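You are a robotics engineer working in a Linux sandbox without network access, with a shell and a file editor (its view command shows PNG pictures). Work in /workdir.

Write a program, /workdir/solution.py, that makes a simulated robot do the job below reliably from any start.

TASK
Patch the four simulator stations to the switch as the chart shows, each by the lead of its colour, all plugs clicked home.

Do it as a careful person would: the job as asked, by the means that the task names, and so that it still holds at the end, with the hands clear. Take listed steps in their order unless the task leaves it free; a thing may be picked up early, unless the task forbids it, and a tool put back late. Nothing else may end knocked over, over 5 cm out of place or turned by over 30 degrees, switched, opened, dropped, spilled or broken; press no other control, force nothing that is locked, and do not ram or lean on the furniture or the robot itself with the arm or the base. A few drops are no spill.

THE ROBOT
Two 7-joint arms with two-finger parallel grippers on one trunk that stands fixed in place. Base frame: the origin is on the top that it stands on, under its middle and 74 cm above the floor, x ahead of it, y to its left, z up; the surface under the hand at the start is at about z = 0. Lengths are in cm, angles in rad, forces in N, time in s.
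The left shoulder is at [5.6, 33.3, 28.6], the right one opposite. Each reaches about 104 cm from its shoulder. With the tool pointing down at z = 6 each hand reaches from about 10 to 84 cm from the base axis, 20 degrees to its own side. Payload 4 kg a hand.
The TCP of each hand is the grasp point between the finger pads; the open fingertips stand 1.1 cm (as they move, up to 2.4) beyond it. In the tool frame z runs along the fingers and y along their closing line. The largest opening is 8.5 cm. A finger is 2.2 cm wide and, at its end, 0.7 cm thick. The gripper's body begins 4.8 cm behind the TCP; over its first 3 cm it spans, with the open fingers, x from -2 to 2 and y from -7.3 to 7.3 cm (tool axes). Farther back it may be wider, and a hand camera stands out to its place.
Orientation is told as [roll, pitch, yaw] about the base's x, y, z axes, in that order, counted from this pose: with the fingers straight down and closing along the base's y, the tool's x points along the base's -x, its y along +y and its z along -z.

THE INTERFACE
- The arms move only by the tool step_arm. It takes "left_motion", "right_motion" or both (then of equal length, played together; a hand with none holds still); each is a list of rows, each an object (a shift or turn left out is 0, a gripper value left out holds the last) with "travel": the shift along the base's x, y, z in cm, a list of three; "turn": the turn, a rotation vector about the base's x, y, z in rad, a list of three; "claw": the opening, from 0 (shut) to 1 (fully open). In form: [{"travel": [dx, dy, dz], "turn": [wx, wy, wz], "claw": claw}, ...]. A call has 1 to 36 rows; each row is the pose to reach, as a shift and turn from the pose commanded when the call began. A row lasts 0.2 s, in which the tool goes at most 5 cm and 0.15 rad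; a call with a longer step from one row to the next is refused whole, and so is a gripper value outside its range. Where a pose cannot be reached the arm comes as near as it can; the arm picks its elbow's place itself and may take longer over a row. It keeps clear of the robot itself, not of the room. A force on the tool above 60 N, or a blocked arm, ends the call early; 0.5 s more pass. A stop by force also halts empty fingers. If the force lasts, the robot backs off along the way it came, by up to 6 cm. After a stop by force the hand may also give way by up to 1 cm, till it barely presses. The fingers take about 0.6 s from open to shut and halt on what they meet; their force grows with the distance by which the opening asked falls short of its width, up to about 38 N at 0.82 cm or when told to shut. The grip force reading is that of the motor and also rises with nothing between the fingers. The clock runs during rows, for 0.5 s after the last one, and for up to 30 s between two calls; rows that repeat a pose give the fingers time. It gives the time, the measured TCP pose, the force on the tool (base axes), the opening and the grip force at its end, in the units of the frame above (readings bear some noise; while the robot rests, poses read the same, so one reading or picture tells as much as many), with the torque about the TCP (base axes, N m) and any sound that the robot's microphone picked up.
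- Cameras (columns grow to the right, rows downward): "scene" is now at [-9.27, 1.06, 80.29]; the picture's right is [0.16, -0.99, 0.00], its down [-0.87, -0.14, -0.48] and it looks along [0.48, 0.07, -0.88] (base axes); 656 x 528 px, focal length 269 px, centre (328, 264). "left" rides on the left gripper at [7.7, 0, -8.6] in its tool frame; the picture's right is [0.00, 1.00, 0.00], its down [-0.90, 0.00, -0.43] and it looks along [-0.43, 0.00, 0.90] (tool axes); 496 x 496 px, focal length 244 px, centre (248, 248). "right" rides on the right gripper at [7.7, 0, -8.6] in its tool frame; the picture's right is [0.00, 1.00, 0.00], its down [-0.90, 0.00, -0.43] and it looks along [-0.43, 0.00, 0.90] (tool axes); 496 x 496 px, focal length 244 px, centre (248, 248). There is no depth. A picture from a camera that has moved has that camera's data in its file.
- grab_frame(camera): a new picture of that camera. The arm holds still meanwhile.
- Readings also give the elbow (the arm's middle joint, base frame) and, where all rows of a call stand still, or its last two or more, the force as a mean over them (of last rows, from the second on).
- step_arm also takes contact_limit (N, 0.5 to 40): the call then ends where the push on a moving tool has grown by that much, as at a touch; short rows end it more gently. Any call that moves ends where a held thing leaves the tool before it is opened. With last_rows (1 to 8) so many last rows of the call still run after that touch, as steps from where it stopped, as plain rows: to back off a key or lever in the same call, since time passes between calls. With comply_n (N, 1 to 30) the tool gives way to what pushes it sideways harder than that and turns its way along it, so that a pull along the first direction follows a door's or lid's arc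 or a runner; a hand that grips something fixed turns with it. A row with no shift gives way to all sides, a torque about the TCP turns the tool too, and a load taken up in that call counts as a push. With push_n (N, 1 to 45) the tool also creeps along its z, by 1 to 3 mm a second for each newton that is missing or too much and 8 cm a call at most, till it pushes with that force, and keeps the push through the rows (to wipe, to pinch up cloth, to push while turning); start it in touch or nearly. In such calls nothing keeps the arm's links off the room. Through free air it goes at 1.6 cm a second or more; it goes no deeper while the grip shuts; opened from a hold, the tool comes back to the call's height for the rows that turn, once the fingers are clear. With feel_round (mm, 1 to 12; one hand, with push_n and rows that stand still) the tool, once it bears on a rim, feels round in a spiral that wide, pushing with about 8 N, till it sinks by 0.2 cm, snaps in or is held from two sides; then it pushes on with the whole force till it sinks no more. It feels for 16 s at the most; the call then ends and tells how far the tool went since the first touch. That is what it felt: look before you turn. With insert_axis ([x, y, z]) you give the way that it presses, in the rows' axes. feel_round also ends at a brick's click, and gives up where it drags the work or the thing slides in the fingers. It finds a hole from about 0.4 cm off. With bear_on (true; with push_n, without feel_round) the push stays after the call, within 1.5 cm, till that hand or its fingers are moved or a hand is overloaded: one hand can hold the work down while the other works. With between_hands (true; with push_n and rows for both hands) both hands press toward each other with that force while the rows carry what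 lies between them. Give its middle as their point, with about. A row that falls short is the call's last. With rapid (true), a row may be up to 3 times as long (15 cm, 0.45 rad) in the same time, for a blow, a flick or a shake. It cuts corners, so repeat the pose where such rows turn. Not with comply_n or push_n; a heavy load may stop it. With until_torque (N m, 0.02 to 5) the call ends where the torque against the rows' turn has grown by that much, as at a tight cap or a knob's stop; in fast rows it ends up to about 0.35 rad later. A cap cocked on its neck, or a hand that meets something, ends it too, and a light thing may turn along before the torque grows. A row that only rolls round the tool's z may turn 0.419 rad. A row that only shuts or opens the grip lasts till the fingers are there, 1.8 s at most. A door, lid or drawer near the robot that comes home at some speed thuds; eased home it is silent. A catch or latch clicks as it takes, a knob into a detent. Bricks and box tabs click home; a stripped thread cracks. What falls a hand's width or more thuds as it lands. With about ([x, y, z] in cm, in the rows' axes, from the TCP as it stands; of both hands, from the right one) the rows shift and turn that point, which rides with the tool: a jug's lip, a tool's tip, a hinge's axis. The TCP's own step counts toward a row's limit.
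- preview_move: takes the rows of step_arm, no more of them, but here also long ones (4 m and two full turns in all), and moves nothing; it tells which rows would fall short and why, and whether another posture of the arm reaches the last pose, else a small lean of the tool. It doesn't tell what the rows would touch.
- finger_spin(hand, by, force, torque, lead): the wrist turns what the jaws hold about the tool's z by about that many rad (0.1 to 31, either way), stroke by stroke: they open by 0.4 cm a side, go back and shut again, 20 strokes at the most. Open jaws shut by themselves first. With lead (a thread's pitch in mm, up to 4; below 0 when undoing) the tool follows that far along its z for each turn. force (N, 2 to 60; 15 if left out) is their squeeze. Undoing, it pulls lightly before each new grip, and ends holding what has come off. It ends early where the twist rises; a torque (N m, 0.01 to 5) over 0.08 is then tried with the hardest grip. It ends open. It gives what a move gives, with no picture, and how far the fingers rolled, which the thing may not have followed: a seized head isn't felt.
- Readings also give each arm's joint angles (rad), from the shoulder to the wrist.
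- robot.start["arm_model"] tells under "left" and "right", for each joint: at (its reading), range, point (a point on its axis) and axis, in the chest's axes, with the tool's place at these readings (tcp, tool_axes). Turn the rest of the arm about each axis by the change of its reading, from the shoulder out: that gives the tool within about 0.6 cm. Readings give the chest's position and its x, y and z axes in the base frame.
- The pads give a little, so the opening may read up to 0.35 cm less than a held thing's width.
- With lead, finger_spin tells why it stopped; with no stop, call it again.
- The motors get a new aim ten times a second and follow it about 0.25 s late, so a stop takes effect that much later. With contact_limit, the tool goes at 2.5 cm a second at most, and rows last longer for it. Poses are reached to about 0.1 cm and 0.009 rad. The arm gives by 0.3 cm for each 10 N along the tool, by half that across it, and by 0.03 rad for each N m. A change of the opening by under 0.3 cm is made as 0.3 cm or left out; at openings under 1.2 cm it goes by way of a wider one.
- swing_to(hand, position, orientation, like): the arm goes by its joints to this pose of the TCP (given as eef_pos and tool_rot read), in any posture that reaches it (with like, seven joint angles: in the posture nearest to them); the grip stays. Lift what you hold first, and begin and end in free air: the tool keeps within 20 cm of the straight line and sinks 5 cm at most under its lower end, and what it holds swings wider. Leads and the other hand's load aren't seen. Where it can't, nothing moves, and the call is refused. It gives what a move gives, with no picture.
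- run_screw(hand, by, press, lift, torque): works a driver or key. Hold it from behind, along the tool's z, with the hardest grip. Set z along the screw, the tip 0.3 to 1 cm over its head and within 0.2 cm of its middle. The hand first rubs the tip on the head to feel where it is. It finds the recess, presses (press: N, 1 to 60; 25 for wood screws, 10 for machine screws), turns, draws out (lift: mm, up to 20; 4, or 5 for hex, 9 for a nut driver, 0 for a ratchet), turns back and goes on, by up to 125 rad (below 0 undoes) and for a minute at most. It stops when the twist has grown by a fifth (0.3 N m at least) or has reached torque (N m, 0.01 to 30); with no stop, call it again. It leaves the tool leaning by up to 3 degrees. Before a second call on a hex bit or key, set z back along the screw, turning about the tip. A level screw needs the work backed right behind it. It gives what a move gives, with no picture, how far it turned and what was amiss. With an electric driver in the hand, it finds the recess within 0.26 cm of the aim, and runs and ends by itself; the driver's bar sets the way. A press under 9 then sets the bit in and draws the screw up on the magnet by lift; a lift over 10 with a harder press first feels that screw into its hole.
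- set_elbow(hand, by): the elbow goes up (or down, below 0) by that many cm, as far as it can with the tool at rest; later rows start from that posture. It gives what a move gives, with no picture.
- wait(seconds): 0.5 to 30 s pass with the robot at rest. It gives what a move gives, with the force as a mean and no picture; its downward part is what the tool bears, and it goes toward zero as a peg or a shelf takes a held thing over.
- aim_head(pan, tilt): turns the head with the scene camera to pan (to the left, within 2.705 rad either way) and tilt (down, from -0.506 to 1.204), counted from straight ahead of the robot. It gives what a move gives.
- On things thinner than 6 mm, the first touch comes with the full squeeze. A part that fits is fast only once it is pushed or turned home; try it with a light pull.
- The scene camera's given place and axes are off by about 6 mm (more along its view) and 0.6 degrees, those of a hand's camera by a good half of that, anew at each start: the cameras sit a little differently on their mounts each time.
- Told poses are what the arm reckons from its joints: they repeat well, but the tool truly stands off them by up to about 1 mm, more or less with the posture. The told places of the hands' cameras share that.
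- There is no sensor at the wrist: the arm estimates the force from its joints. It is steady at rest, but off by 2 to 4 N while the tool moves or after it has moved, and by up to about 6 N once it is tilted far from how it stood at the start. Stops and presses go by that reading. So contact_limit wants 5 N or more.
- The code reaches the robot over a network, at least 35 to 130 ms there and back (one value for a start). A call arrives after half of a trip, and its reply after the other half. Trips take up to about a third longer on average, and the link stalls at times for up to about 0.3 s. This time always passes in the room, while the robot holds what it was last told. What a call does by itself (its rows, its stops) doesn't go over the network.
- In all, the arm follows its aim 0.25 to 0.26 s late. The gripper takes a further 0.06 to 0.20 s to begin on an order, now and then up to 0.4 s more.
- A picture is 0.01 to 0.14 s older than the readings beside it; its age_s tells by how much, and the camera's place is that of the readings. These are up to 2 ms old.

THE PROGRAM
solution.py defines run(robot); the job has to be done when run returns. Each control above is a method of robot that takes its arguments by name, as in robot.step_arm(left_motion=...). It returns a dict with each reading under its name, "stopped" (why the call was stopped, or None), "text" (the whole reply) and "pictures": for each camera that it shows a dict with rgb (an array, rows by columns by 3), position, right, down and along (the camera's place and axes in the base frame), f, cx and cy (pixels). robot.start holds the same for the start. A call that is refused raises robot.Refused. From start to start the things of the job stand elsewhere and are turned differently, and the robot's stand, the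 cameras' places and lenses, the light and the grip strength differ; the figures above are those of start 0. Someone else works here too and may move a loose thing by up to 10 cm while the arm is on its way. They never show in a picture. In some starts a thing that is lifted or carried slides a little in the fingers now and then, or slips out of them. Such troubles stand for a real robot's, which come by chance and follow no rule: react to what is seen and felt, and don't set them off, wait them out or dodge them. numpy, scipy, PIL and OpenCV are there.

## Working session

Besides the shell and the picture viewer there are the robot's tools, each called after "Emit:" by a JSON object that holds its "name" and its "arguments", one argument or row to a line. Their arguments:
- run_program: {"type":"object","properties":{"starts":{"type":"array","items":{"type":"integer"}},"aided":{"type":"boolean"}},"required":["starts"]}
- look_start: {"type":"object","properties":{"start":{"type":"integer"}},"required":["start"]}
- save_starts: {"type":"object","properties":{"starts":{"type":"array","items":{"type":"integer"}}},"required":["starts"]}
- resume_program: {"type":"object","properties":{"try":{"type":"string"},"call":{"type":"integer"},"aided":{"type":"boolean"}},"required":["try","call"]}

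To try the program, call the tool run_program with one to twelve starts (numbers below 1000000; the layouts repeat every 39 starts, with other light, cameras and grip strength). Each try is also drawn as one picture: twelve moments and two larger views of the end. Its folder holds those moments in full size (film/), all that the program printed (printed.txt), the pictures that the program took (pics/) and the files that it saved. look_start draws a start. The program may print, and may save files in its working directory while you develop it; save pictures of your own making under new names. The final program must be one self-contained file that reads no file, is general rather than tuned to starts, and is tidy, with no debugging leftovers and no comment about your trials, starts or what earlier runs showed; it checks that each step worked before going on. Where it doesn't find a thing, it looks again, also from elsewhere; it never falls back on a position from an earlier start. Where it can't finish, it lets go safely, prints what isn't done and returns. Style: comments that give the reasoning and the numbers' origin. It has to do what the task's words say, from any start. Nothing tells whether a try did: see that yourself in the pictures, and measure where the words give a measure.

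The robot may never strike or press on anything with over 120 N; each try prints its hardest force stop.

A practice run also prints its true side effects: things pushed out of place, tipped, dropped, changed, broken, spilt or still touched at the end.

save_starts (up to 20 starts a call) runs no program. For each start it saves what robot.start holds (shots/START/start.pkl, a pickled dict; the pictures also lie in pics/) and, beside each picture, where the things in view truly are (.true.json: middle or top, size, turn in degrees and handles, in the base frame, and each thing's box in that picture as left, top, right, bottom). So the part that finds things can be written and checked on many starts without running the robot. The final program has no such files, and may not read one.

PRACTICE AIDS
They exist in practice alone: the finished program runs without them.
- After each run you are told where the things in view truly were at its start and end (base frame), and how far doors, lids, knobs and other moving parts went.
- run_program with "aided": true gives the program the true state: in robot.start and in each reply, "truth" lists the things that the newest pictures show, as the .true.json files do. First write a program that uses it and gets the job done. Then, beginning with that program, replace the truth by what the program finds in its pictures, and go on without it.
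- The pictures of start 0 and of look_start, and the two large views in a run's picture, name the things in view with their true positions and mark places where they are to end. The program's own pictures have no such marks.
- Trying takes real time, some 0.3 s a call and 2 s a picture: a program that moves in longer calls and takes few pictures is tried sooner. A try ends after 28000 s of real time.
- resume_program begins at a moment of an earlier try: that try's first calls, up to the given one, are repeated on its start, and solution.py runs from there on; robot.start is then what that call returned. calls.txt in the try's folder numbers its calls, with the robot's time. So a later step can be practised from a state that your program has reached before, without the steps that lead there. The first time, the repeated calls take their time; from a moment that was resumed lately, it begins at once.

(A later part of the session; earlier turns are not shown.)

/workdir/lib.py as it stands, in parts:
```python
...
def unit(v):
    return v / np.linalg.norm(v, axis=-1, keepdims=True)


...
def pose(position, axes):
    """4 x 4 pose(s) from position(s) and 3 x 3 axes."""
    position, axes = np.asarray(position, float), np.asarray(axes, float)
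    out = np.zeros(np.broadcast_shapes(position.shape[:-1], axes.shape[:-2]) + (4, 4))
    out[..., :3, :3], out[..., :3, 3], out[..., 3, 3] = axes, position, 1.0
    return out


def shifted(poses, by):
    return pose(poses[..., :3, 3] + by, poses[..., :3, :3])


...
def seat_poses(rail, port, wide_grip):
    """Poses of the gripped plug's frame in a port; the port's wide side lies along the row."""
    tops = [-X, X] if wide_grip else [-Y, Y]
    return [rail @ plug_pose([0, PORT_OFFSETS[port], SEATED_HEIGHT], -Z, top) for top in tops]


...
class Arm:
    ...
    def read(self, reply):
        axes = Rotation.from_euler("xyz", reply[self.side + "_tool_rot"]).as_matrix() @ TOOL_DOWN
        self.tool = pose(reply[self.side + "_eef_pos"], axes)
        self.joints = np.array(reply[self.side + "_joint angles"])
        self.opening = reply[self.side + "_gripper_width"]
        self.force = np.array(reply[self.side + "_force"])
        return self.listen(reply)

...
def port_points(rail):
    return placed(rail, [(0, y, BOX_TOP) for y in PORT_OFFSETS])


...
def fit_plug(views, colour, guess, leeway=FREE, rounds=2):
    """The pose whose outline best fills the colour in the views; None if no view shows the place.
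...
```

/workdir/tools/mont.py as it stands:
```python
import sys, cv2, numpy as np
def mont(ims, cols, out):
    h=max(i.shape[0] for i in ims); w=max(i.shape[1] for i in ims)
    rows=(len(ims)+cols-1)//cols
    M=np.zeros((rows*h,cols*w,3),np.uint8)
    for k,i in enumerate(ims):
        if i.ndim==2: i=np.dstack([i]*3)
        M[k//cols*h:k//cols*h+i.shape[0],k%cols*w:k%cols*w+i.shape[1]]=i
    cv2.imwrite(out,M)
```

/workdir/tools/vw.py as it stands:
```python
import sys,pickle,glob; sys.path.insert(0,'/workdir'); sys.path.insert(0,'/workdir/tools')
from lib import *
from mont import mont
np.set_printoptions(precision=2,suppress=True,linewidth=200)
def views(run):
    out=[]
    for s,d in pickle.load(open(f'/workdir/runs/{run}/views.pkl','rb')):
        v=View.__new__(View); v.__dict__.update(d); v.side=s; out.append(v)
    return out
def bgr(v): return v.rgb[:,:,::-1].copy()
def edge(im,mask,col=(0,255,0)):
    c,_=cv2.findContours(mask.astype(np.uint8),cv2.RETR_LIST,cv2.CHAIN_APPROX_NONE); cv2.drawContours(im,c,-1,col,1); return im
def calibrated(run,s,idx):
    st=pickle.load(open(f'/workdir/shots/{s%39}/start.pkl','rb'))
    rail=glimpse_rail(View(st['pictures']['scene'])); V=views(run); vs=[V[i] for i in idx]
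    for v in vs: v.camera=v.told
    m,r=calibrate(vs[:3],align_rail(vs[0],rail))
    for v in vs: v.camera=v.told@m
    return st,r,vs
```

```bash
cd /workdir; cat src/g_plug.py src/h_bench.py
```

```text
# ---------------------------------------------------------------- seeing the plugs

def _ring(x, radius):
    return [(x, radius * np.cos(a), radius * np.sin(a)) for a in np.arange(8) * np.pi / 4]


_CORNERS = np.array(list(product((-1, 1), repeat=3)))
# Convex parts of a plug, as points in its frame; the boot's edges are rounded by 2 mm.
BOOT = np.vstack([_CORNERS * (BOOT_HALF - 0.17 * (1 - keep)) for keep in np.eye(3)])
RELIEF = np.array(_ring(-BOOT_HALF[0], 0.52) + _ring(-BOOT_HALF[0] - RELIEF_LENGTH, 0.27))
STUB = np.array(_ring(-BOOT_HALF[0], CORD_RADIUS) + _ring(-BOOT_HALF[0] - 2.0, CORD_RADIUS))
NOSE = _CORNERS * [NOSE_LENGTH / 2, 0.65, 0.4] + (BOOT_HALF[0] + NOSE_LENGTH / 2) * X
COLOURED = 0.12                 # a lead's strength is 0.3 to 0.9, the bench's under 0.05
FREE = np.array([2.0, 2.0, 2.0, 1.0, 1.0, 1.0])         # how far a fit may stray from its guess

Sighting = namedtuple("Sighting", "pose misfit unfilled")


def _inside(view, points, pixels):
    """How far each pixel lies inside the outline of a convex part, in pixels."""
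    outline = view.project(points)
    outline = outline[cv2.convexHull(outline.astype(np.float32), returnPoints=False)[:, 0]]
    edges = np.roll(outline, -1, 0) - outline
    normals = unit(np.c_[-edges[:, 1], edges[:, 0]] + 1e-9)
    return (pixels @ normals.T - (outline * normals).sum(1)).min(1)


def _covered(view, plug, pixels):
    """How far each pixel would have the plug's colour; seen from the front, the nose hides some of it."""
    depth = np.max([_inside(view, placed(plug, part), pixels) for part in (BOOT, RELIEF, STUB)], 0)
    if (view.camera[:3, 3] - plug[:3, 3]) @ plug[:3, 0] > BOOT_HALF[0]:
        depth = np.minimum(depth, -_inside(view, placed(plug, NOSE), pixels))
    return 0.5 + 0.5 * np.tanh(depth / max(1.0, view.scale_at(plug[:3, 3]) / 12))


def _evidence(view, colour, plug):
    """Pixels round the plug, how far each has its colour, and their weights; None if it is mostly hidden."""
    scale = view.scale_at(plug[:3, 3])
    stride = int(scale / 12) + 1
    outline = view.project(placed(plug, np.vstack([BOOT, RELIEF])))
    low, high = np.int_(outline.min(0) - 0.9 * scale), np.int_(outline.max(0) + 0.9 * scale)
    size = np.array(view.rgb.shape[1::-1])
    if (low < -0.9 * scale).any() or (high > size + 0.9 * scale).any():
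        return None
    low, high = np.maximum(low, 0), np.minimum(high, size)
    pixels = np.mgrid[low[0]:high[0]:stride, low[1]:high[1]:stride].reshape(2, -1).T
    at = pixels[:, 1], pixels[:, 0]
    strength = view.colours[colour][at]
    own = strength > COLOURED
    others = np.any([image[at] > COLOURED for name, image in view.colours.items() if name != colour], 0)
    known = (view.unhidden[at] > 0) & ~others
    if known[_covered(view, plug, pixels) > 0.5].mean() < 0.5:
        return None
    full = 0.85 * np.percentile(strength[own], 60) if own.any() else 1.0
    return pixels, np.minimum(strength / full, 1), (known | own) * stride / 12


def _shares(plug, view, pixels, filled, weights):
    """The shares of the boot's outline that are unfilled or spill over, and that are unfilled."""
    covered = _covered(view, plug, pixels)
    near = _inside(view, placed(plug, BOOT), pixels) > -0.35 * view.scale_at(plug[:3, 3])
    errors = np.array([np.abs(covered - filled), np.maximum(covered - filled, 0)])
    return errors @ (weights * near) / (covered @ (weights * near) + 1e-6)


def fit_plug(views, colour, guess, leeway=FREE, rounds=2):
    """The pose whose outline best fills the colour in the views; None if no view shows the place.

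    The misfit is the worst view's share of the outline that is unfilled or spills over.
    A cord behind the plug also spills over, so the unfilled share is given by itself, too.
    """
    plug = guess

    def misfit(change):
        moved = nudged(guess, change)
        errors = [weights * (_covered(view, moved, pixels) - filled) for view, pixels, filled, weights in seen]
        return np.r_[np.concatenate(errors), 0.15 * change / leeway]

    change = np.zeros(6)
    for _ in range(rounds):
        seen = [(view, *found) for view in views for found in [_evidence(view, colour, plug)] if found]
        if not seen:
            return None
        change = least_squares(misfit, change + 1e-3, x_scale=0.2, max_nfev=14, ftol=1e-3).x
        plug = nudged(guess, change)
    return Sighting(plug, *np.max([_shares(plug, *evidence) for evidence in seen], 0))


def unfilled_share(view, colour, plug):
    """How much of a plug's outline lacks its colour in a view; None if the view doesn't show the place."""
    found = _evidence(view, colour, plug)
    return found and _shares(plug, view, *found)[1]


def showing(views, colour, plug):
    """The views that show a plug at this pose."""
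    return [view for view in views for share in [unfilled_share(view, colour, plug)] if share is not None and share < 0.3]


def _thick_places(views, colour, is_open):
    """Points where all views that can see them show the colour as thick as a boot, the likeliest first."""
    radii = [ndimage.distance_transform_edt(view.colours[colour] > COLOURED).astype(np.float32) for view in views]
    places = []
    for view, radius in zip(views, radii):
        smooth = ndimage.gaussian_filter(radius, 1.5)
        rows, columns = np.nonzero((smooth == ndimage.maximum_filter(smooth, 9)) & (radius > 2.9))
        for pixel in zip(columns, rows):
            points = view.at_height(np.array(pixel), np.arange(0.3, min(view.camera[2, 3] - 8, 24), 0.15)[:, None])
            votes, voters = 0, 0
            for other, other_radius in zip(views, radii):
                depth = (points - other.camera[:3, 3]) @ other.camera[:3, 2]
                cm = other.sample(points[None], other_radius)[0] * depth / other.focal
                sees = (other.sample(points[None], other.unhidden)[0] > 0) & is_open(points, other.camera[:3, 3])
                votes = votes + sees * np.where((cm > 0.42) & (cm < 1.15), np.minimum(cm, 0.75), -1.0)
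                voters = voters + sees
            votes = np.where(voters > 1, votes, 0)
            if len(points) and votes.max() > 1.0:
                places.append((votes.max(), points[votes > votes.max() - 0.03].mean(0)))
    kept = []
    for _, place in sorted(places, key=lambda item: -item[0]):
        if all(np.linalg.norm(place - other) > 1.2 for other in kept):
            kept.append(place)
    return kept


def _likely_noses(views, colour, place):
    """The nose's two likeliest directions: colour goes on behind the boot, and ends before it."""
    k = np.arange(300) + 0.5
    rise = 1 - k / 150
    noses = np.c_[np.sqrt(1 - rise ** 2)[:, None] * np.c_[np.cos(2.39996 * k), np.sin(2.39996 * k)], rise]
    along, signs = np.array([(-2.6, 1), (-2.1, 1), (-1.6, 1), (0.9, 1), (1.9, -1), (2.4, -1)]).T
    points = place + noses[:, None] * along[:, None]
    scores = sum(np.minimum(view.sample(points, cv2.GaussianBlur(view.colours[colour], (0, 0), 1)), 0.3) @ signs
                 for view in views)
    best = noses[scores.argmax()]
    return best, noses[np.where(noses @ best < 0.7, scores, -np.inf).argmax()]


def find_plugs(views, colour, is_open):
    """The plugs of a colour that two or more views agree on, the surest first.

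    is_open(points, eye) tells where a plug could be and be seen from the eye.
    """
    found = []
    for place in _thick_places(views, colour, is_open)[:6]:
        clear = [view for view in views if is_open(place[None], view.camera[:3, 3])[0]]
        guesses = [plug_pose(place, nose, unit(Z + 1e-3 * X - nose[2] * nose)) for nose in _likely_noses(clear, colour, place)]
        guesses = [pose(place, Rotation.from_matrix(guess[:3, :3]).as_matrix()) for guess in guesses]
        fits = [fit for guess in guesses for fit in [fit_plug(clear, colour, guess, rounds=1)] if fit]
        if fits:
            best = min(fits, key=lambda fit: fit.misfit).pose
            fits = [fit_plug(clear, colour, best @ pose([0, 0, 0], turn(roll * X))) for roll in (0, np.pi / 4)]
            found += sorted(filter(None, fits), key=lambda fit: fit.misfit)[:1]
    kept = []
    for fit in sorted(found, key=lambda fit: fit.misfit):
        place = fit.pose[:3, 3]
        touching = fit.misfit < 0.42 and fit.unfilled < 0.13 and place[2] < 1.5     # twins spill over each other's outlines
        if ((fit.misfit < 0.3 or touching) and sum(is_open(place[None], view.camera[:3, 3])[0] for view in views) > 1
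                and all(np.linalg.norm(place - other.pose[:3, 3]) > 1.1 for other in kept)):
            kept.append(fit)
    return kept


def lying_on(views, grid):
    """{(upper, lower): votes} for leads that cross on a fine grid of the bench; the lower one is seen cut in two."""
    votes = Counter()
    for view in views:
        pieces, near = {}, {}
        for colour, strength in view.colours.items():
            labels = ndimage.label(view.sample(grid, strength) > COLOURED, np.ones((3, 3)))[0]
            pieces[colour] = labels * (np.bincount(labels.ravel())[labels] > 40)        # specks are mixed colours
            near[colour] = ndimage.maximum_filter(pieces[colour] > 0, 13)
        for pair in combinations(pieces, 2):
            crossings, count = ndimage.label(near[pair[0]] & near[pair[1]])
            for crossing in range(1, count + 1):
                first, second = (len(set(pieces[colour][crossings == crossing]) - {0}) for colour in pair)
                if min(first, second) > 0 and first != second:
                    votes[pair if first < second else pair[::-1]] += 1
    return votes


def other_leads_at(views, colour, points):
    """For a grid of points on the bench: does a lead of another colour lie there, and does any view tell?

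    A cord on the bench shows at the same place in all views; one in the air doesn't.
    """
    bare, seen = False, False
    for view in views:
        others = np.max([image for name, image in view.colours.items() if name != colour], 0) > COLOURED
        sees = view.sample(points, view.unhidden) > 0
        bare |= sees & (view.sample(points, cv2.dilate(np.uint8(others), np.ones((7, 7)))) == 0)
        seen |= sees
    return seen & ~bare, seen


def cord_line(views, colour, plug, is_open):
    """Points 1 cm apart along a plug's cord, as far as the views show it.

    Many lines grow from the plug at once; those that keep nearest to the colour and bend least go on.
    """
    maps = []
    for view in views:
        own = view.colours[colour] > COLOURED
        covered = (np.max(list(view.colours.values()), 0) > COLOURED) & ~own
        distances = ndimage.distance_transform_edt(~own) - ndimage.distance_transform_edt(own)
        maps.append((view, np.float32(distances), np.uint8(view.unhidden & ~covered)))
    rng = np.random.default_rng(0)
    lines = placed(plug, [(x - BOOT_HALF[0] - RELIEF_LENGTH, 0, 0) for x in (1, 0)])[None]
    costs, gaps = np.zeros(1), np.zeros(1)
    while lines.shape[1] < CORD_LENGTH - 2 and gaps[0] < 5:
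        parents = rng.integers(len(lines), size=2500)
        last = lines[parents, -1] - lines[parents, -2]
        steps = unit(last + 0.3 * rng.normal(size=last.shape))
        points = np.maximum(lines[parents, -1] + steps, [-np.inf, -np.inf, CORD_RADIUS])
        misses = np.full((len(views), len(points)), 0.3)        # in cm; so much where a view can't tell
        for miss, (view, distances, known) in zip(misses, maps):
            sees = (view.sample(points[None], known)[0] > 0) & is_open(points, view.camera[:3, 3])
            off = view.sample(points[None], distances)[0] / view.scale_at(points.mean(0)) + CORD_RADIUS
            miss[sees] = np.clip(off[sees], 0, 0.7)
        totals = costs[parents] + misses.mean(0) + 0.15 * ((steps - last) ** 2).sum(1)
        order = np.argsort(totals)
        best = order[np.sort(np.unique(np.round(points[order] / 0.3), axis=0, return_index=True)[1])[:80]]
        shown = (misses < 0.28).sum(0) > 1 + 2 * (misses > 0.6).sum(0)
        lines = np.concatenate([lines[parents[best]], points[best, None]], 1)
        costs, gaps = totals[best], np.where(shown, 0, gaps[parents] + 1)[best]
    return lines[0, 1:lines.shape[1] - int(gaps[0])]

# ---------------------------------------------------------------- getting about the bench

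class Bench:
    """What is known of the bench, and the moves through free air."""

    def __init__(self, robot):
        self.robot = robot
        self.arms = [Arm(robot, "right"), Arm(robot, "left")]
        self.rail = None
        self.chart = None
        self.filled = {}            # port: colour of the lead that has clicked into it

    def other(self, arm):
        return self.arms[arm is self.arms[0]]

    def room(self, arm, other_joints=None):
        other = self.other(arm)
        chart = chart_face(self.rail, 6.5, 0.0) if self.chart is None else self.chart       # cautious until measured
        return Room(self.rail if arm.rail is None else arm.rail, chart, self.filled, arm.linkage,
                    other.linkage, other.joints if other_joints is None else other_joints)

    # ---- in and out among the cords

    def level_shifts(self, tool):
        """Ways out from under the leads' arches; rising there, the hand would hook one."""
        front = (placed(tool, HAND_BALLS[:, :3])[:, 0] + HAND_BALLS[:, 3]).max()
        depth = min(front - self.rail[0, 3] + ARCH_REACH, 15)
        if not self.filled or depth < 2 or tool[2, 3] > ARCH_HEIGHT:
            return []
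        return [share * depth * (aside - X) for share in (1, 0.7, 0.4) for aside in (0, 0.3 * Z, 0.4 * Y, -0.4 * Y)]

    @staticmethod
    def rising_shifts(tool, height=18.0):
        rise = min(height - tool[2, 3], 10)
        return [rise * way for way in (Z, Z - 0.6 * X, -tool[:3, 2], Z / 2)] if rise > 2 else []

    def free_ways(self, arm, joints, tool, shifts):
        """(pose, posture) at the end of each straight way that is free, or no tighter than its start."""
        if not len(shifts):
            return []
        room, goals = self.room(arm), shifted(tool, np.array(shifts))
        grace = max(0.15 - room.slack(joints[None])[0], 0)
        postures, slack = room.trace(np.tile(joints, (len(goals), 1)), [goals], grace=grace)
        return list(zip(goals[slack > 0], postures[slack > 0]))

    def back_away(self, arm, shifts):
        """Take the first free one of the ways; where a cord holds the hand back, return and take another."""
        start, tried = arm.tool, []
        for goal, _ in self.free_ways(arm, arm.joints, start, shifts):
            way = unit(goal[:3, 3] - start[:3, 3])
            if all(way @ other < 0.96 for other in tried):
                if not arm.feels_something([goal], TUG_FORCE):
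                    return
                arm.feels_something([start], SNAG_FORCE)
                tried.append(way)

    def withdraw(self, arm, upward=False):
        """Into free air: on the level as the hand came in, or upward where its own cord now lies in that way."""
        if upward:
            back = -arm.tool[:3, 2]
            self.back_away(arm, [far * unit(way) for far in (10, 5) for way in (back, back + Z, Z, back - X, Z - X)])
            self.back_away(arm, self.rising_shifts(arm.tool, ARCH_HEIGHT + 4))
        else:
            self.back_away(arm, self.level_shifts(arm.tool))
            self.back_away(arm, self.rising_shifts(arm.tool))

    def travel(self, arm, posture, goal=None):
        """Go to a posture.  A swing feels nothing, so near the cords the hand goes on by guarded, straight moves."""
        room, way_in = self.room(arm), []
        if goal is not None and room.slack(posture[None], aloft=True)[0] < 0:
            for shifts in (self.level_shifts, self.rising_shifts):
                for outer in self.free_ways(arm, posture, goal, shifts(goal))[:1]:
                    way_in, (goal, posture) = [goal] + way_in, outer
        for variant in range(4):
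            way = room.swings(arm.joints, posture, variant)
            if way is not None and arm.swing(way, goal):
                if way_in:
                    arm.move(way_in, contact_limit=SNAG_FORCE)
                return
            if variant % 2:             # the tight place may be where the arm is
                self.back_away(arm, [far * unit(way) for far in (8, 4)
                                     for way in (Z, Z - X, Z + Y, Z - Y, -arm.tool[:3, 2], -X, X, Y, -Y)])
        raise Setback(f"no free way for the {arm.side} arm")

    def park(self, arm):
        """Out of the other arm's way, with the wrist left as it is if that is shorter."""
        if not arm.parked:
            flipped = PARKED * [1, 1, 1, 1, 1, -1, 1] - [0, 0, 0, 0, np.pi, 0, 0]
            options = np.array([PARKED, flipped, flipped + [0, 0, 0, 0, 5.6, 0, 0]])
            options[:, 6] = np.clip(arm.joints[6], -2.6, 2.6)
            self.travel(arm, options[np.argmin(swing_length(arm.joints, options))])
            arm.parked = True

    # ---- looking

    def is_open(self, points, eye):
        """Could a plug be at these points, and be seen there past the boxes and the mast?"""
        lines = points[:, None] + unit(eye - points)[:, None] * np.arange(0.5, 14, 0.7)[:, None]
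        far = points[:, None] + (eye - points)[:, None] * np.linspace(0.1, 1, 10)[:, None]
        off_chart = (points - self.chart[:3, 3]) @ self.chart[:3, 2] > 1.2
        return off_chart & (gap_to_boxes(self.rail, lines).min(1) > 0) & (gap_to_balls(far, Room.MAST).min(1) > 0)

    def view_from(self, arm, goals, costs):
        """A picture from the pose that is best reached high above everything; a list of one, or empty."""
        if not len(goals):
            return []
        seeds = np.array([arm.joints, [0.3, 0.6, -0.3, 1.6, 0.2, 1.3, 2.0], [0.3, 0.6, -0.3, 1.6, 0.2, 1.3, -1.0]])
        goals, costs = np.repeat(goals, len(seeds), 0), np.repeat(costs, len(seeds))
        q, found = arm.linkage.solve(goals, np.resize(seeds, (len(goals), 7)))
        slack = self.room(arm, PARKED).slack(q, aloft=True)
        costs = costs + swing_length(arm.joints, q) - 0.5 * np.minimum(slack, 3)
        usable = np.flatnonzero(found & (slack > 0.5))
        for best in usable[np.argsort(costs[usable])][:7:3]:
            self.park(self.other(arm))
            try:
                self.travel(arm, q[best], goals[best])
            except Setback as setback:
                print(setback)
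            else:
                return [arm.picture()]
        return []

    def view_of(self, arm, target, distance, headings, tilt=(0.0, 0.0), apart_from=()):
        """A view of a target, 11 cm or more from some others; the hand may lean by 20 degrees more to get there."""
        leans = [(0, 0), (0.35, 0), (-0.35, 0), (0, 0.35), (0, -0.35)]
        goals = np.array([viewing_pose(target, distance, heading, np.add(tilt, lean))
                          for heading in headings for lean in leans])
        good = np.ones(len(goals), bool)
        for view in apart_from:
            good &= np.linalg.norm(eye_of(goals) - view.camera[:3, 3], axis=1) > 11
        return self.view_from(arm, goals[good], np.tile([0, 1, 1, 1, 1], len(headings))[good])

    def look_at(self, arm, target):
        """Two views of a place, some 15 cm apart; fewer where the arm can't get there."""
        views, headings = [], (0, 0.4, -0.4, 0.8, -0.8)
        for tilt in sorted([(0.24, 0.08), (-0.24, -0.12)], key=lambda tilt: tilt[0] * (arm.tool[1, 3] - target[1])):
            views += (self.view_of(arm, target, 30, headings, tilt, views)
                      or self.view_of(arm, target, 37, headings, tilt, views))
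        return views

    def look_across(self, arm, place, across):
        """A view of a place from 30 degrees or more toward either end of a direction; a list of one, or empty."""
        tilts = [far * np.array([np.cos(angle), np.sin(angle)]) for far in (0.4, 0.65) for angle in np.arange(8) * np.pi / 4]
        goals = np.array([viewing_pose(place, far, heading, tilt)
                          for far in (23, 29) for heading in (0, 0.8, -0.8) for tilt in tilts])
        sights = eye_of(goals) - place
        slants = np.abs(unit(sights) @ across)
        good = (slants > 0.5) & self.is_open(np.tile(place, (len(goals), 1)), place + sights)
        return self.view_from(arm, goals[good], (0.15 * np.linalg.norm(sights, axis=1) - 4 * slants)[good])

    def find_rail(self):
        """The rail's rough place, from the head; if it isn't seen, from other angles."""
        self.rail = glimpse_rail(View(self.robot.start["pictures"]["scene"]))
        for pan in (0.2, 0.7, -0.4):
            if self.rail is None:
                self.robot.aim_head(pan=pan, tilt=1.0)
                self.rail = glimpse_rail(View(self.robot.grab_frame(camera="scene")["pictures"]["scene"]))
        if self.rail is None:
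            raise Setback("the switch was not found")

    def survey(self, arm):
        """Measure the rail with this arm's camera, and that camera's mount with it; gives the views."""
        stations, middle, switch = placed(self.rail, [(0, y, BOX_TOP) for y in (-13, -5, 5)])
        sights = [(middle, 25, (0, 0.2, -0.2)), (stations, 21, (0.75, 0.6)), (switch, 21, (-0.75, -0.6))]
        for distance in (0, 3, 7):
            views = []
            for target, far, headings in sights:
                views += (self.view_of(arm, target, far + distance, headings)
                          or self.view_of(arm, middle, far + distance + 4, headings))
            rail = align_rail(views[0], self.rail) if len(views) > 1 else None
            found = rail is not None and calibrate(views, rail)
            if found:
                arm.mount, arm.rail = found
                self.rail = arm.rail
                return views
        raise Setback(f"the {arm.side} camera could not measure the ports")

    def study_chart(self, arm, views):
        """Where the chart stands, and {colour: its two ports}; more views are added until it is legible."""
        for y, height, far in ((-12, 15, 27), (-2, 15, 27), (-20, 13, 25), (6, 13, 25), (-8, 16, 34), (-8, 10, 24)):
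            target = placed(self.rail, [9 + CHART_SLOPE * height, y, height])
            views = views + self.view_of(arm, target, far, (0, 0.2, -0.2), (0, -0.4))
            chart = locate_chart(views, arm.rail) if len(views) > 4 else None
            patches = chart is not None and read_chart(chart_rows(views, chart), port_labels(views, arm.rail))
            if patches:
                self.chart = chart
                return patches
        raise Setback("the chart could not be read")
```

```bash
cd /workdir; cat src/c_route.py; sed -n 95,224p src/b_plan.py
```

```text
# ---------------------------------------------------------------- routes of a plug

SEATED_HEIGHT = BOX_TOP + BOOT_HALF[0]                  # of the boot's middle
CARRY_HEIGHT = SEATED_HEIGHT + NOSE_LENGTH + 0.35       # the nose just clears the boxes
DRAW_BACK = 4.5                                         # takes the fingers off a seated plug and its cord
# Leans of the fingers from the plug's axis (see grip_pose), the best first.  A flatter hand meets
# the bench when it takes the plug; a steeper one meets it, or the boxes, when it plugs in.
PLUGGING_LEANS = np.radians([54, 46, 62, 38, 70, -62, 30, -54, -48, 24])
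CARRYING_LEANS = np.radians([80, 62, 100, -80, 48, 118, 34])

AWKWARD_COST = 12.0             # costs count roughly in rad of joint travel; a plain route has 3 to 8

# A route: the posture over the plug, the plug's frame and the lean of the grip, the frame's pose at
# the goal, the kind of way there (see carry), and for a port its number, the level run before it
# and how awkwardly the hand leans there.
Route = namedtuple("Route", "cost posture frame lean goal way port run_in awkward", defaults=(None, None, 0.0))


def wrapped(angle):
    return (angle + np.pi) % (2 * np.pi) - np.pi


def _heading_and_tilt(tools):
    axes = tools[..., :3, :3] @ TOOL_DOWN
    quaternion = Rotation.from_matrix(axes).as_quat()
    heading = 2 * np.arctan2(quaternion[..., 2:3], quaternion[..., 3:])
    return heading, Rotation.from_matrix(turn(-heading * Z) @ axes).as_rotvec()


def swivel_between(a, b, near=0.0):
    """The hand's turn about the vertical from a to b; of the possible ones, that nearest to the one given."""
    change = (_heading_and_tilt(b)[0] - _heading_and_tilt(a)[0])[..., 0]
    return near + wrapped(change - near)


def carry(a, b, way):
    """Tool poses from a to b.

    The way is three numbers: about how far the hand swivels; how much its tilting comes
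    before (above 0) or after its swivelling, which steers round a straight wrist; and how
    high it is hoisted at the start, to come down again on the second half.
    """
    (heading, tilt), (_, end_tilt) = _heading_and_tilt(a), _heading_and_tilt(b)
    swivel, haste, hoist = swivel_between(a, b, way[..., 0])[..., None], way[..., 1:2], way[..., 2:] * Z
    return [pose(a[..., :3, 3] + share * (b[..., :3, 3] - a[..., :3, 3]) + height * hoist,
                 turn((heading + (share - early) * swivel) * Z) @ turn(tilt + (share + early) * (end_tilt - tilt)) @ TOOL_DOWN)
            for share, height in ((0.0, 1.0), (0.2, 1.0), (0.4, 0.9), (0.6, 0.5), (0.8, 0.15), (1.0, 0.0))
            for early in [haste * share * (1 - share)]]


def grip_frames(plug):
    """The plug's frame for each way that the hand could come at it, the best first."""
    frames = []
    for quarter in range(4):
        axes = plug[:3, :3] @ turn(quarter * np.pi / 2 * X)
        roll = np.arctan2(axes[2, 1], axes[2, 2])
        if abs(axes[2, 0]) > 0.9:                       # standing: any face will do
            frames.append((0.0, pose(plug[:3, 3], axes)))
            continue
        # Closing fingers mostly turn the plug flat between them, so the hand need not match its roll:
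        # it follows as far as it stays clear of the bench, or rolls to keep its knuckles off a box.
        for hand_roll in (np.clip(roll, -0.3, 0.3), -0.13, 0.13, -0.26, 0.26, -0.42, 0.42):
            if abs(hand_roll - roll) < 0.8:
                frames.append((0.5 * abs(hand_roll) + abs(hand_roll - roll),
                               pose(plug[:3, 3], axes @ turn((hand_roll - roll) * X))))
    return [frame for _, frame in sorted(frames, key=lambda item: item[0])]


def off_bench(tool):
    """The same pose, raised if a corner of the open fingers would meet the bench."""
    corners = np.array([(x, y, FINGER_REACH) for x in (-FINGER_HALF_WIDTH, FINGER_HALF_WIDTH) for y in (-1.6, 1.6)])
    lowest = (corners @ tool[2, :3]).min() + tool[2, 3]
    return shifted(tool, max(0.0, 0.12 - lowest) * Z)


def grasp_pose(frame, lean):
    return off_bench(frame @ grip_pose(lean))


def followed(frame, plug):
    """A grip's frame moved onto a newer sighting of its plug, keeping the hand's roll."""
    return pose(plug[:3, 3], turn(np.cross(frame[:3, 0], plug[:3, 0])) @ frame[:3, :3])


def raised(tools, plugs):
    """The same poses with the plug at carrying height."""
    return shifted(tools, np.maximum(CARRY_HEIGHT - plugs[..., 2:3, 3], 4.0) * Z)


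def is_wide_grip(frame, plug):
    """Do fingers that close along the frame's y take the plug across its wide side?"""
    return abs(frame[:3, 1] @ plug[:3, 1]) > np.sqrt(0.5)


def seat_poses(rail, port, wide_grip):
    """Poses of the gripped plug's frame in a port; the port's wide side lies along the row."""
    tops = [-X, X] if wide_grip else [-Y, Y]
    return [rail @ plug_pose([0, PORT_OFFSETS[port], SEATED_HEIGHT], -Z, top) for top in tops]


def leans_forward(seat):
    """Does the hand lean toward the robot when it has the plug's frame at this pose?"""
    return seat[0, 2] < -0.5


def docking_way(seated_tool, run_in):
    """In front of the port, over it, in it, and drawn back.

    The plug comes in level from the front, under the arches of other leads;
    its nose sweeps away a cord that lies on the port.
    """
    over = shifted(seated_tool, (CARRY_HEIGHT - SEATED_HEIGHT) * Z)
    return shifted(over, -run_in * X), over, seated_tool, shifted(seated_tool, -DRAW_BACK * seated_tool[:3, 2])


class Chains:
    """Many trial motions at once: each has a posture, the pose it stands at, its slack, cost and choices."""

    def __init__(self, **columns):
        self.__dict__.update(columns)

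    @classmethod
    def starting(cls, postures, tool, costs):
        count = len(postures)
        return cls(q=postures, first=postures, number=np.arange(count), cost=costs + np.zeros(count),
                   tool=np.tile(tool, (count, 1, 1)), slack=np.full(count, np.inf))

    def __len__(self):
        return len(self.q)

    def where(self, index, **more):
        return Chains(**{**{name: column[index] for name, column in vars(self).items()}, **more})

    def follow(self, room, waypoints):
        """The chains that get through the waypoints."""
        q, slack = room.trace(self.q, waypoints, self.slack)
        alive = slack > 0
        return self.where(alive, q=q[alive], slack=slack[alive],
                          tool=np.broadcast_to(waypoints[-1], self.tool.shape)[alive])

    def carried(self, room, waypoints, hoist=0.0):
        """The chains that get to the first waypoint by some way, and through the rest; the best first."""
        index, ways = [], []
        for i, short in enumerate(swivel_between(self.tool, waypoints[0])):
            swivels = [short, short - np.copysign(2 * np.pi, short)][:1 + (abs(short) > 1.4)]
            ways += product(swivels, (0.0, 0.7, -0.7), {hoist, 0.6 * hoist, 0.0})
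            index += [i] * (len(ways) - len(index))
        ways = np.array(ways)
        going = self.where(index, way=ways, cost=self.cost[index] + np.abs(ways - hoist * Z) @ [0.8, 0.5, 0.35])
        going = going.follow(room, carry(going.tool, waypoints[0], ways) + list(waypoints[1:]))
        # The true grip differs by some mm from the planned one, which a tight way may not bear.
        going.cost = going.cost + np.interp(going.slack, (0.0, 0.8, 2.0), (6.0, 1.8, 0.0))
        return going.where(np.argsort(going.cost))


class RoutePlanner:
    """Finds a grip and postures in which one arm can take a plug all the way to its goal."""

    def __init__(self, room, joints, misses, anchor):
        self.room, self.joints, self.misses, self.anchor = room, joints, misses, anchor

    def hoist(self, frame):
        """The cord from a station near the rail's end often falls round that end, where it would catch.

        It comes free if its other plug is first lifted till the cord is nearly straight.
        """
        if self.anchor is None or PORT_OFFSETS[self.anchor] - RAIL_RIGHT > CORD_LENGTH / 3:
            return 0.0
        far = np.linalg.norm((frame[:3, 3] - port_points(self.room.rail)[self.anchor])[:2])
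        return np.sqrt(max((TETHER - 10) ** 2 - far ** 2, 0))

    def winding(self, frame, port, swivels):
        """The cost of swivels that wind the cord round the fingers, till it is so short that it pulls its first plug out.

        That takes over half a turn of the plug against the line from the anchor.  If the plug
        points back along that line, there is no telling on which side the cord passes it.
        """
        if self.anchor is None:
            return 0.0
        anchor, goal = port_points(self.room.rail)[[self.anchor, port]]
        start, end, nose = [np.arctan2(-v[1], -v[0]) for v in (frame[:3, 3] - anchor, goal - anchor, np.cross(frame[:3, 1], Z))]
        bend, spare = wrapped(nose - start), TETHER - np.linalg.norm(goal - anchor)
        wound = (abs(bend) < 2.6) & (np.abs(bend + swivels - (end - start)) > 3.6)
        return wound * (6.0 + 3.0 * max(10 - spare, 0))         # a turn round the fingers takes up 10 cm

    def awkwardness(self, port, seat):
        """A hand that leans over filled ports, or back among the arches, tends to hook a cord; then it does so again."""
        back, left = seat[:3, 2] @ self.room.rail[:3, :2]
        cords = sum(back > 0.5 or left * (PORT_OFFSETS[other] - PORT_OFFSETS[port]) > 1 for other in self.room.filled)
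        return cords and AWKWARD_COST + 0.7 * cords + 6.0 * sum(np.allclose(seat, miss, atol=0.9) for miss in self.misses)

    def meets_neighbour(self, port, seat, lean):
        """Fingers that lean by over 30 degrees along the row come down on a plug in the switch's next port."""
        toward = seat[:3, 2] @ self.room.rail[:3, 1]
        return abs(lean) > 0.55 and any(1 < toward * (PORT_OFFSETS[other] - PORT_OFFSETS[port]) < 1.2 * SWITCH_PITCH
                                        for other in self.room.filled)

    def may_reach(self, tools):
        """A quick test: the wrist, 31 cm behind the TCP, between elbow folded and elbow stretched."""
        wrist = tools[..., :3, 3] - 31 * tools[..., :3, 2]
        far = np.linalg.norm(wrist - self.room.linkage.points[1], axis=-1)
        return (far > 25) & (far < 72.5) & self.room.hand_fits(tools) & self.room.wrist_fits(wrist)

    def lift(self, plug, lean):
        """The grip's frame and the chains that have lifted the plug with this lean; or None."""
        frames = grip_frames(plug)
        grasps = np.array([grasp_pose(frame, lean) for frame in frames]).reshape(-1, 4, 4)
        for i in np.flatnonzero((grasps[:, 2, 2] < -0.35) & self.may_reach(grasps))[:2]:
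            above = raised(grasps[i], frames[i])
            q = self.room.postures(above, self.joints)
            askew = np.sort(np.abs(frames[i][:3, 1] @ plug[:3, 1:3]))[0]
            chains = Chains.starting(q, above, 0.6 * swing_length(self.joints, q) + 12 * askew)
            chains = chains.follow(self.room, [grasps[i], above])
            if len(chains):
                return frames[i], chains
        return None

    def dock(self, chains, frame, lean, port, wide_grip):
        """{a chain's number: its best Route into the port}."""
        routes = {}
        options = [(awkward + 2.0 * (run_in < 2), seat, run_in, awkward)
                   for seat in seat_poses(self.room.rail, port, wide_grip) for run_in in (4.0, 1.0)
                   for awkward in [self.awkwardness(port, seat)] if not self.meets_neighbour(port, seat, lean)]
        for extra, seat, run_in, awkward in sorted(options, key=lambda option: option[0]):
            waypoints = np.array(docking_way(seat @ grip_pose(lean), run_in))
            hopeful = chains.where([number not in routes or routes[number].cost > cost + extra + 1.5
                                    for number, cost in zip(chains.number, chains.cost)])
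            if len(hopeful) and self.may_reach(waypoints).all():
                done = hopeful.carried(self.room, waypoints, self.hoist(frame))
                way_out = -X if leans_forward(seat) else unit(Z - waypoints[-1][:3, 2])
                cramped = self.room.trace(done.q, [shifted(waypoints[-1], 8 * way_out)])[1] <= 0 if len(done) else 0
                costs = done.cost + extra + 2.5 * cramped + self.winding(frame, port, done.way[:, 0])
                for cost, number, first, way in zip(costs, done.number, done.first, done.way):
                    if number not in routes or cost < routes[number].cost:
                        routes[number] = Route(cost, first, frame, lean, seat, way, port, run_in, awkward)
        return routes

    def to_port(self, plug, lean, ports, doubt):
        """The best Route with this lean into one of the ports ({port: its cost}); or None.

        The plug may lie on its other face than it seems to; a posture that
        has no way for that case costs the doubt more.
        """
        frame, chains = self.lift(plug, lean) or (None, None)
        routes = []
        for port, cost in ports.items() if chains else ():
            wide_grip = is_wide_grip(frame, plug)
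            likely = self.dock(chains, frame, lean, port, wide_grip)
            other = self.dock(chains, frame, lean, port, not wide_grip) if doubt else {}
            routes += [route._replace(cost=route.cost + cost + doubt * (number not in other or other[number].awkward > 0))
                       for number, route in likely.items()]
            routes += [route._replace(cost=route.cost + cost + 3 * doubt) for route in other.values()]
        return min(routes, key=lambda route: route.cost, default=None)

    def onward(self, tool, frame, lean, port, wide_grip):
        """The Route into the port for a plug that is in the fingers; or None."""
        chains = Chains.starting(self.joints[None], tool, 0.0).follow(self.room, [raised(tool, frame)])
        return self.dock(chains, frame, lean, port, wide_grip).get(0) if len(chains) else None

    def to_spot(self, frame, chains, lean, spot):
        """The Route by which one of the chains lays the plug on a spot of the bench; or None."""
        goal = grasp_pose(spot, lean)
        done = chains.carried(self.room, [raised(goal, spot), goal]) if self.may_reach(goal) else ()
        return Route(done.cost[0], done.first[0], frame, lean, spot, done.way[0]) if len(done) else None

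    def pull(self, hold, lean, goals):
        """(posture, way): down over a cord, with it to the bench before the boxes, and on to one of the goals; or None."""
        frame, chains = self.lift(hold, lean) or (None, None)
        out = min(self.room.rail[0, 3] - 9 - hold[0, 3], 0) * X
        for goal in goals if chains else ():
            grasp = grasp_pose(frame, lean)
            low = [off_bench(shifted(grasp, shift * [1, 1, 0] - grasp[2, 3] * Z)) for shift in (out, goal - hold[:3, 3])]
            way = [raised(grasp, frame), grasp, shifted(grasp, out), *low]
            done = chains.follow(self.room, way)
            if len(done):
                return done.first[done.cost.argmin()], way
        return None

def gap_to_boxes(rail, points):
    local = (points - rail[:3, 3]) @ rail[:3, :3]
    return _gap_to_box(local, (-BOX_FRONT, RAIL_RIGHT, -9), (BOX_BACK, RAIL_LEFT, BOX_TOP))


class Room:
    """What an arm has to keep clear of: bench, boxes, chart, wall, mast and the other arm."""

    # Foot, bracket and pole of the head's mast, from hand camera pictures.
    MAST = np.array([(0, 0, 2, 5.2), (2.8, 0, 8, 3.2)]
                    + [(-1.5 - 0.15 * h, 0, 10 + h, 3.2) for h in range(0, 70, 5)])

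    def __init__(self, rail, chart, filled_ports, linkage, other_linkage, other_joints):
        self.rail, self.chart, self.linkage, self.filled = rail, chart, linkage, list(filled_ports)
        other = np.c_[other_linkage.balls(other_joints[None])[0], BALL_RADII + 1.0][COARSE_BALLS]
        self.robot = np.vstack([self.MAST, other_linkage.column, other])
        self.plugs = np.array([(0, PORT_OFFSETS[i], BOX_TOP + h, r) for i in filled_ports
                               for h, r in ((0.8, 0.7), (1.7, 0.7), (2.8, 0.45))])

    def gaps(self, points, aloft=False):
        """Distance to the nearest thing; aloft, loose and plugged cords count as well."""
        local = (points - self.rail[:3, 3]) @ self.rail[:3, :3]
        y, z = local[..., 1], local[..., 2]
        chart = np.maximum((points - self.chart[:3, 3]) @ self.chart[:3, 2], z - CHART_HEIGHT - 1.5)
        # Other people's things, up to 13 cm tall, begin a hand's length beside the rail.
        clutter = np.maximum((z + y - RAIL_RIGHT + 13) * 0.7, z - 13)
        wall = self.rail[0, 3] + WALL_BEHIND - points[..., 0]
        gaps = [z - 6 * aloft, chart - 2 * aloft, wall, clutter, gap_to_boxes(self.rail, points) - 3 * aloft,
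                gap_to_balls(points, self.robot) - 1.5 * aloft]
        if len(self.plugs):
            gaps.append(gap_to_balls(local, self.plugs))
            if aloft:
                gaps.append(_gap_to_box(local, (-8, RAIL_RIGHT, 0), (20, RAIL_LEFT, ARCH_HEIGHT)))
        return np.min(gaps, 0)

    def hand_fits(self, tools):
        points = HAND_BALLS[:, :3] @ np.swapaxes(tools[..., :3, :3], -1, -2) + tools[..., None, :3, 3]
        return (self.gaps(points) > (BALL_RADII + BALL_MARGINS)[:len(HAND_BALLS)]).all(-1)

    def wrist_fits(self, points):
        return self.gaps(points) > LINK_RADII[0] + 1

    def slack(self, q, aloft=False):
        """Spare room of postures in cm, below 0 if too tight; 0.1 rad of a joint counts as 1 cm."""
        points = self.linkage.balls(q)
        gaps = self.gaps(points, aloft) - BALL_RADII - BALL_MARGINS
        own = gap_to_balls(points[:, :HAND_AND_WRIST], self.linkage.column) - BALL_RADII[:HAND_AND_WRIST] - 1
        # The hand works close to things by design: where it fits, its room doesn't rank postures.
        hand = gaps[:, :len(HAND_BALLS)].min(1)
        in_front = points[:, :HAND_AND_WRIST, 0].min(1) + 15            # what is behind the robot hasn't been seen
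        return np.min([np.where(hand < 0, hand, np.inf), gaps[:, len(HAND_BALLS):].min(1), own.min(1), in_front,
                       10 * self.linkage.joint_slack(q)], 0)

    def trace(self, q, waypoints, least=np.inf, grace=0.0):
        """Follow straight ways through the waypoints; gives the end postures and the least slack (plus grace)."""
        q = q.copy()
        least = least + np.zeros(len(q))
        last = self.linkage.forward(q)[0]
        for waypoint in waypoints:
            waypoint = np.broadcast_to(waypoint, last.shape)
            alive = np.flatnonzero(least > 0)
            count = steps_between(last[alive], waypoint[alive], 3.5, 0.2) if len(alive) else 0
            for k in range(1, count + 1):
                goal = blend(last[alive], waypoint[alive], k / count)
                change, _ = self.linkage.step(q[alive], goal)
                touch_up, _ = self.linkage.step(q[alive] + change, goal)
                q[alive] += change + touch_up
                # A joint that has to race means a way too near to a singular posture.
                calm = 10 * (0.6 - np.abs(change).max(1) - 3 * np.abs(touch_up).max(1))
                least[alive] = np.min([least[alive], self.slack(q[alive]) + grace, calm], 0)
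                alive = alive[least[alive] > 0]
                if not len(alive):
                    break
            last = waypoint
        return q, least

    def postures(self, goal, near):
        """The distinct postures that reach a pose with room to spare."""
        q, found = self.linkage.solve(goal, np.vstack([near, self.linkage.seeds]))
        kept = []
        for posture in q[found & (self.slack(q) > 0)]:
            if all(np.abs(posture - other).max() > 0.25 for other in kept):
                kept.append(posture)
        return np.array(kept).reshape(-1, 7)

    def swing_is_clear(self, a, b):
        """For pairs of postures: is the straight way of the joints free, or no tighter than its ends?"""
        a, b = np.broadcast_arrays(np.atleast_2d(a), np.atleast_2d(b))
        count = int(np.abs(b - a).max() / 0.1) + 2
        way = (a[:, None] + np.linspace(0, 1, count)[:, None] * (b - a)[:, None]).reshape(-1, 7)
        clear = True
        for aloft in (False, True):
            slack = self.slack(way, aloft).reshape(len(a), count)
            clear &= (slack >= np.minimum(slack[:, [0, -1]].min(1, keepdims=True), 0) - 0.05).all(1)
        return clear

    def swings(self, a, b, variant=0):
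        """Postures to swing through from a to b, or None; each variant above 0 gives another detour."""
        if not variant and self.swing_is_clear(a, b)[0]:
            return [b]
        rng = np.random.default_rng(variant)
        vias = a + rng.uniform(0, 1, (900, 7)) * (b - a) + rng.normal(size=(900, 7)) * rng.uniform(0.1, 1, (900, 1))
        vias = vias[self.slack(vias, aloft=True) > 0.5 + variant]
        tips = self.linkage.forward(np.vstack([a, b, vias]))[0][:, :3, 3]
        detours = np.linalg.norm(tips[2:, None] - tips[:2], axis=2).sum(1)
        vias = vias[np.argsort(swing_length(a, vias) + swing_length(vias, b) + 0.03 * detours)]
        firsts, lasts = [], []
        for batch in _batches(vias):
            first, last = self.swing_is_clear(a, batch), self.swing_is_clear(batch, b)
            if (first & last).any():
                return [batch[first & last][0], b]
            firsts += list(batch[first])
            lasts += list(batch[last])
        pairs = sorted(product(firsts[:40], lasts[:40]), key=lambda pair: swing_length(*pair))
        for batch in _batches(np.array(pairs[:400])):
            clear = self.swing_is_clear(batch[:, 0], batch[:, 1])
            if clear.any():
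                return [*batch[clear][0], b]
        return None


def _batches(items, size=25):
    return (items[i:i + size] for i in range(0, len(items), size))


def swing_length(a, b):
    """The slowest joint sets a swing's time; the shoulder's joints count more, as they sweep more room."""
    change = np.abs(b - a)
    return change.max(-1) + 0.3 * change[..., :4].sum(-1)
```

```bash
cd /workdir/tools; cat > heights.py <<'EOF'
from vw import *
import re,os
TR={'122':{4:7.0,1:6.9},'125':{5:6.9},'129':{4:7.1},'103':{6:7.6,4:7.0},'119':{0:6.7,8:6.7}}
COL={0:'yellow',6:'yellow',1:'purple',8:'purple',2:'red',5:'red',4:'green',7:'green'}
def data(run):
    L=open(f'/workdir/runs/{run}/log.txt').read(); V=views(run)
    rails={m.group(1):pose([float(m.group(2)),float(m.group(3)),0],np.eye(3)) for m in re.finditer(r'survey (\w+) \[\s*([\d.]+)\s+([\d.]+)',L)}
    ends=sorted({int(x) for x in re.findall(r' v(\d+) unfilled_share',L)})[-2:]
    for e in ends:
        ports=sorted({int(p) for p in re.findall(r' v%d in_port \w+ (\d)'%e,L)}); ports=[0,1,2,4] if ports[0]<5 else [5,6,7,8]
        yield ports,V[e-3:e],rails[V[e-1].side]
if __name__=='__main__':
  for d in sorted(glob.glob('/workdir/runs/042_*')):
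    run=os.path.basename(d); s=run.split('start')[1]
    for ports,vs,rail in data(run):
        out=[];v=vs[-1]
        for p in ports:
            seat=seat_poses(rail,p,True)[0]
            f=fit_plug([v],COL[p],shifted(seat,0.15*Z),np.array([2,.3,.002,.01,.01,.1]))
            out.append(f.pose[2,3]-seat[2,3] if f else np.nan)
        e=v.camera[:3,3]-port_points(rail)[ports].mean(0)
        print(s,ports,v.side[0],'el %.0f d %.0f'%(np.degrees(np.arcsin(unit(e)[2])),np.linalg.norm(e)),np.array(out)-np.nanmedian(out),'med %.2f'%np.nanmedian(out),{p:z for p,z in TR.get(s,{}).items() if p in ports})
EOF
python heights.py
```

```text
100 [5, 6, 7, 8] r el 42 d 29 [-0.03 -0.06  0.03  0.04] med 0.14 {}
100 [0, 1, 2, 4] r el 39 d 29 [ 0.01 -0.01  0.02 -0.02] med 0.07 {}
103 [5, 6, 7, 8] r el 39 d 29 [-0.03  0.63 -0.03  0.03] med 0.16 {6: 7.6}
103 [0, 1, 2, 4] r el 39 d 29 [-0.   -0.09  0.    0.18] med 0.18 {4: 7.0}
107 [5, 6, 7, 8] l el 38 d 29 [ 0.01 -0.1   0.03 -0.01] med -0.01 {}
107 [0, 1, 2, 4] l el 53 d 29 [ 0.04 -0.04  0.04 -0.09] med 0.05 {}
119 [5, 6, 7, 8] l el 42 d 28 [ 0.   -0.    0.07 -0.  ] med 0.10 {8: 6.7}
119 [0, 1, 2, 4] l el 54 d 28 [-0.04  0.   -0.    0.16] med 0.09 {0: 6.7}
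120 [5, 6, 7, 8] l el 38 d 29 [ 0.01 -0.09 -0.01  0.02] med 0.11 {}
120 [0, 1, 2, 4] l el 53 d 29 [ 0.1  -0.06  0.06 -0.19] med 0.16 {}
122 [5, 6, 7, 8] r el 43 d 28 [-0.02 -0.03  0.03  0.02] med 0.05 {}
122 [0, 1, 2, 4] r el 39 d 28 [ 0.08 -0.   -0.16  0.  ] med 0.11 {4: 7.0, 1: 6.9}
125 [5, 6, 7, 8] l el 40 d 29 [-0.01  0.09  0.01 -0.06] med 0.12 {5: 6.9}
125 [0, 1, 2, 4] l el 54 d 28 [ 0.   -0.01  0.06 -0.  ] med 0.09 {}
126 [0, 1, 2, 4] l el 53 d 29 [ 0.05  0.   -0.   -0.2 ] med 0.05 {}
126 [5, 6, 7, 8] l el 40 d 29 [ 0.09  0.03 -0.03 -0.1 ] med 0.09 {}
129 [5, 6, 7, 8] r el 42 d 28 [-0.01  0.01  0.02 -0.02] med 0.03 {}
129 [0, 1, 2, 4] r el 39 d 28 [ 0.03 -0.03 -0.09  0.19] med 0.06 {4: 7.1}
132 [5, 6, 7, 8] l el 38 d 30 [ 0.04 -0.05 -0.02  0.02] med 0.04 {}
132 [0, 1, 2, 4] l el 52 d 30 [-0.09 -0.02  0.02  0.22] med 0.08 {}
136 [0, 1, 2, 4] r el 39 d 29 [ 0.09 -0.04  0.03 -0.03] med 0.00 {}
136 [5, 6, 7, 8] r el 53 d 29 [-0.16 -0.05  0.05  0.13] med 0.03 {}
137 [5, 6, 7, 8] r el 43 d 28 [ 0.27 -0.05 -0.06  0.05] med 0.18 {}
137 [0, 1, 2, 4] r el 39 d 28 [ 0.01 -0.06  0.01 -0.01] med 0.01 {}
```

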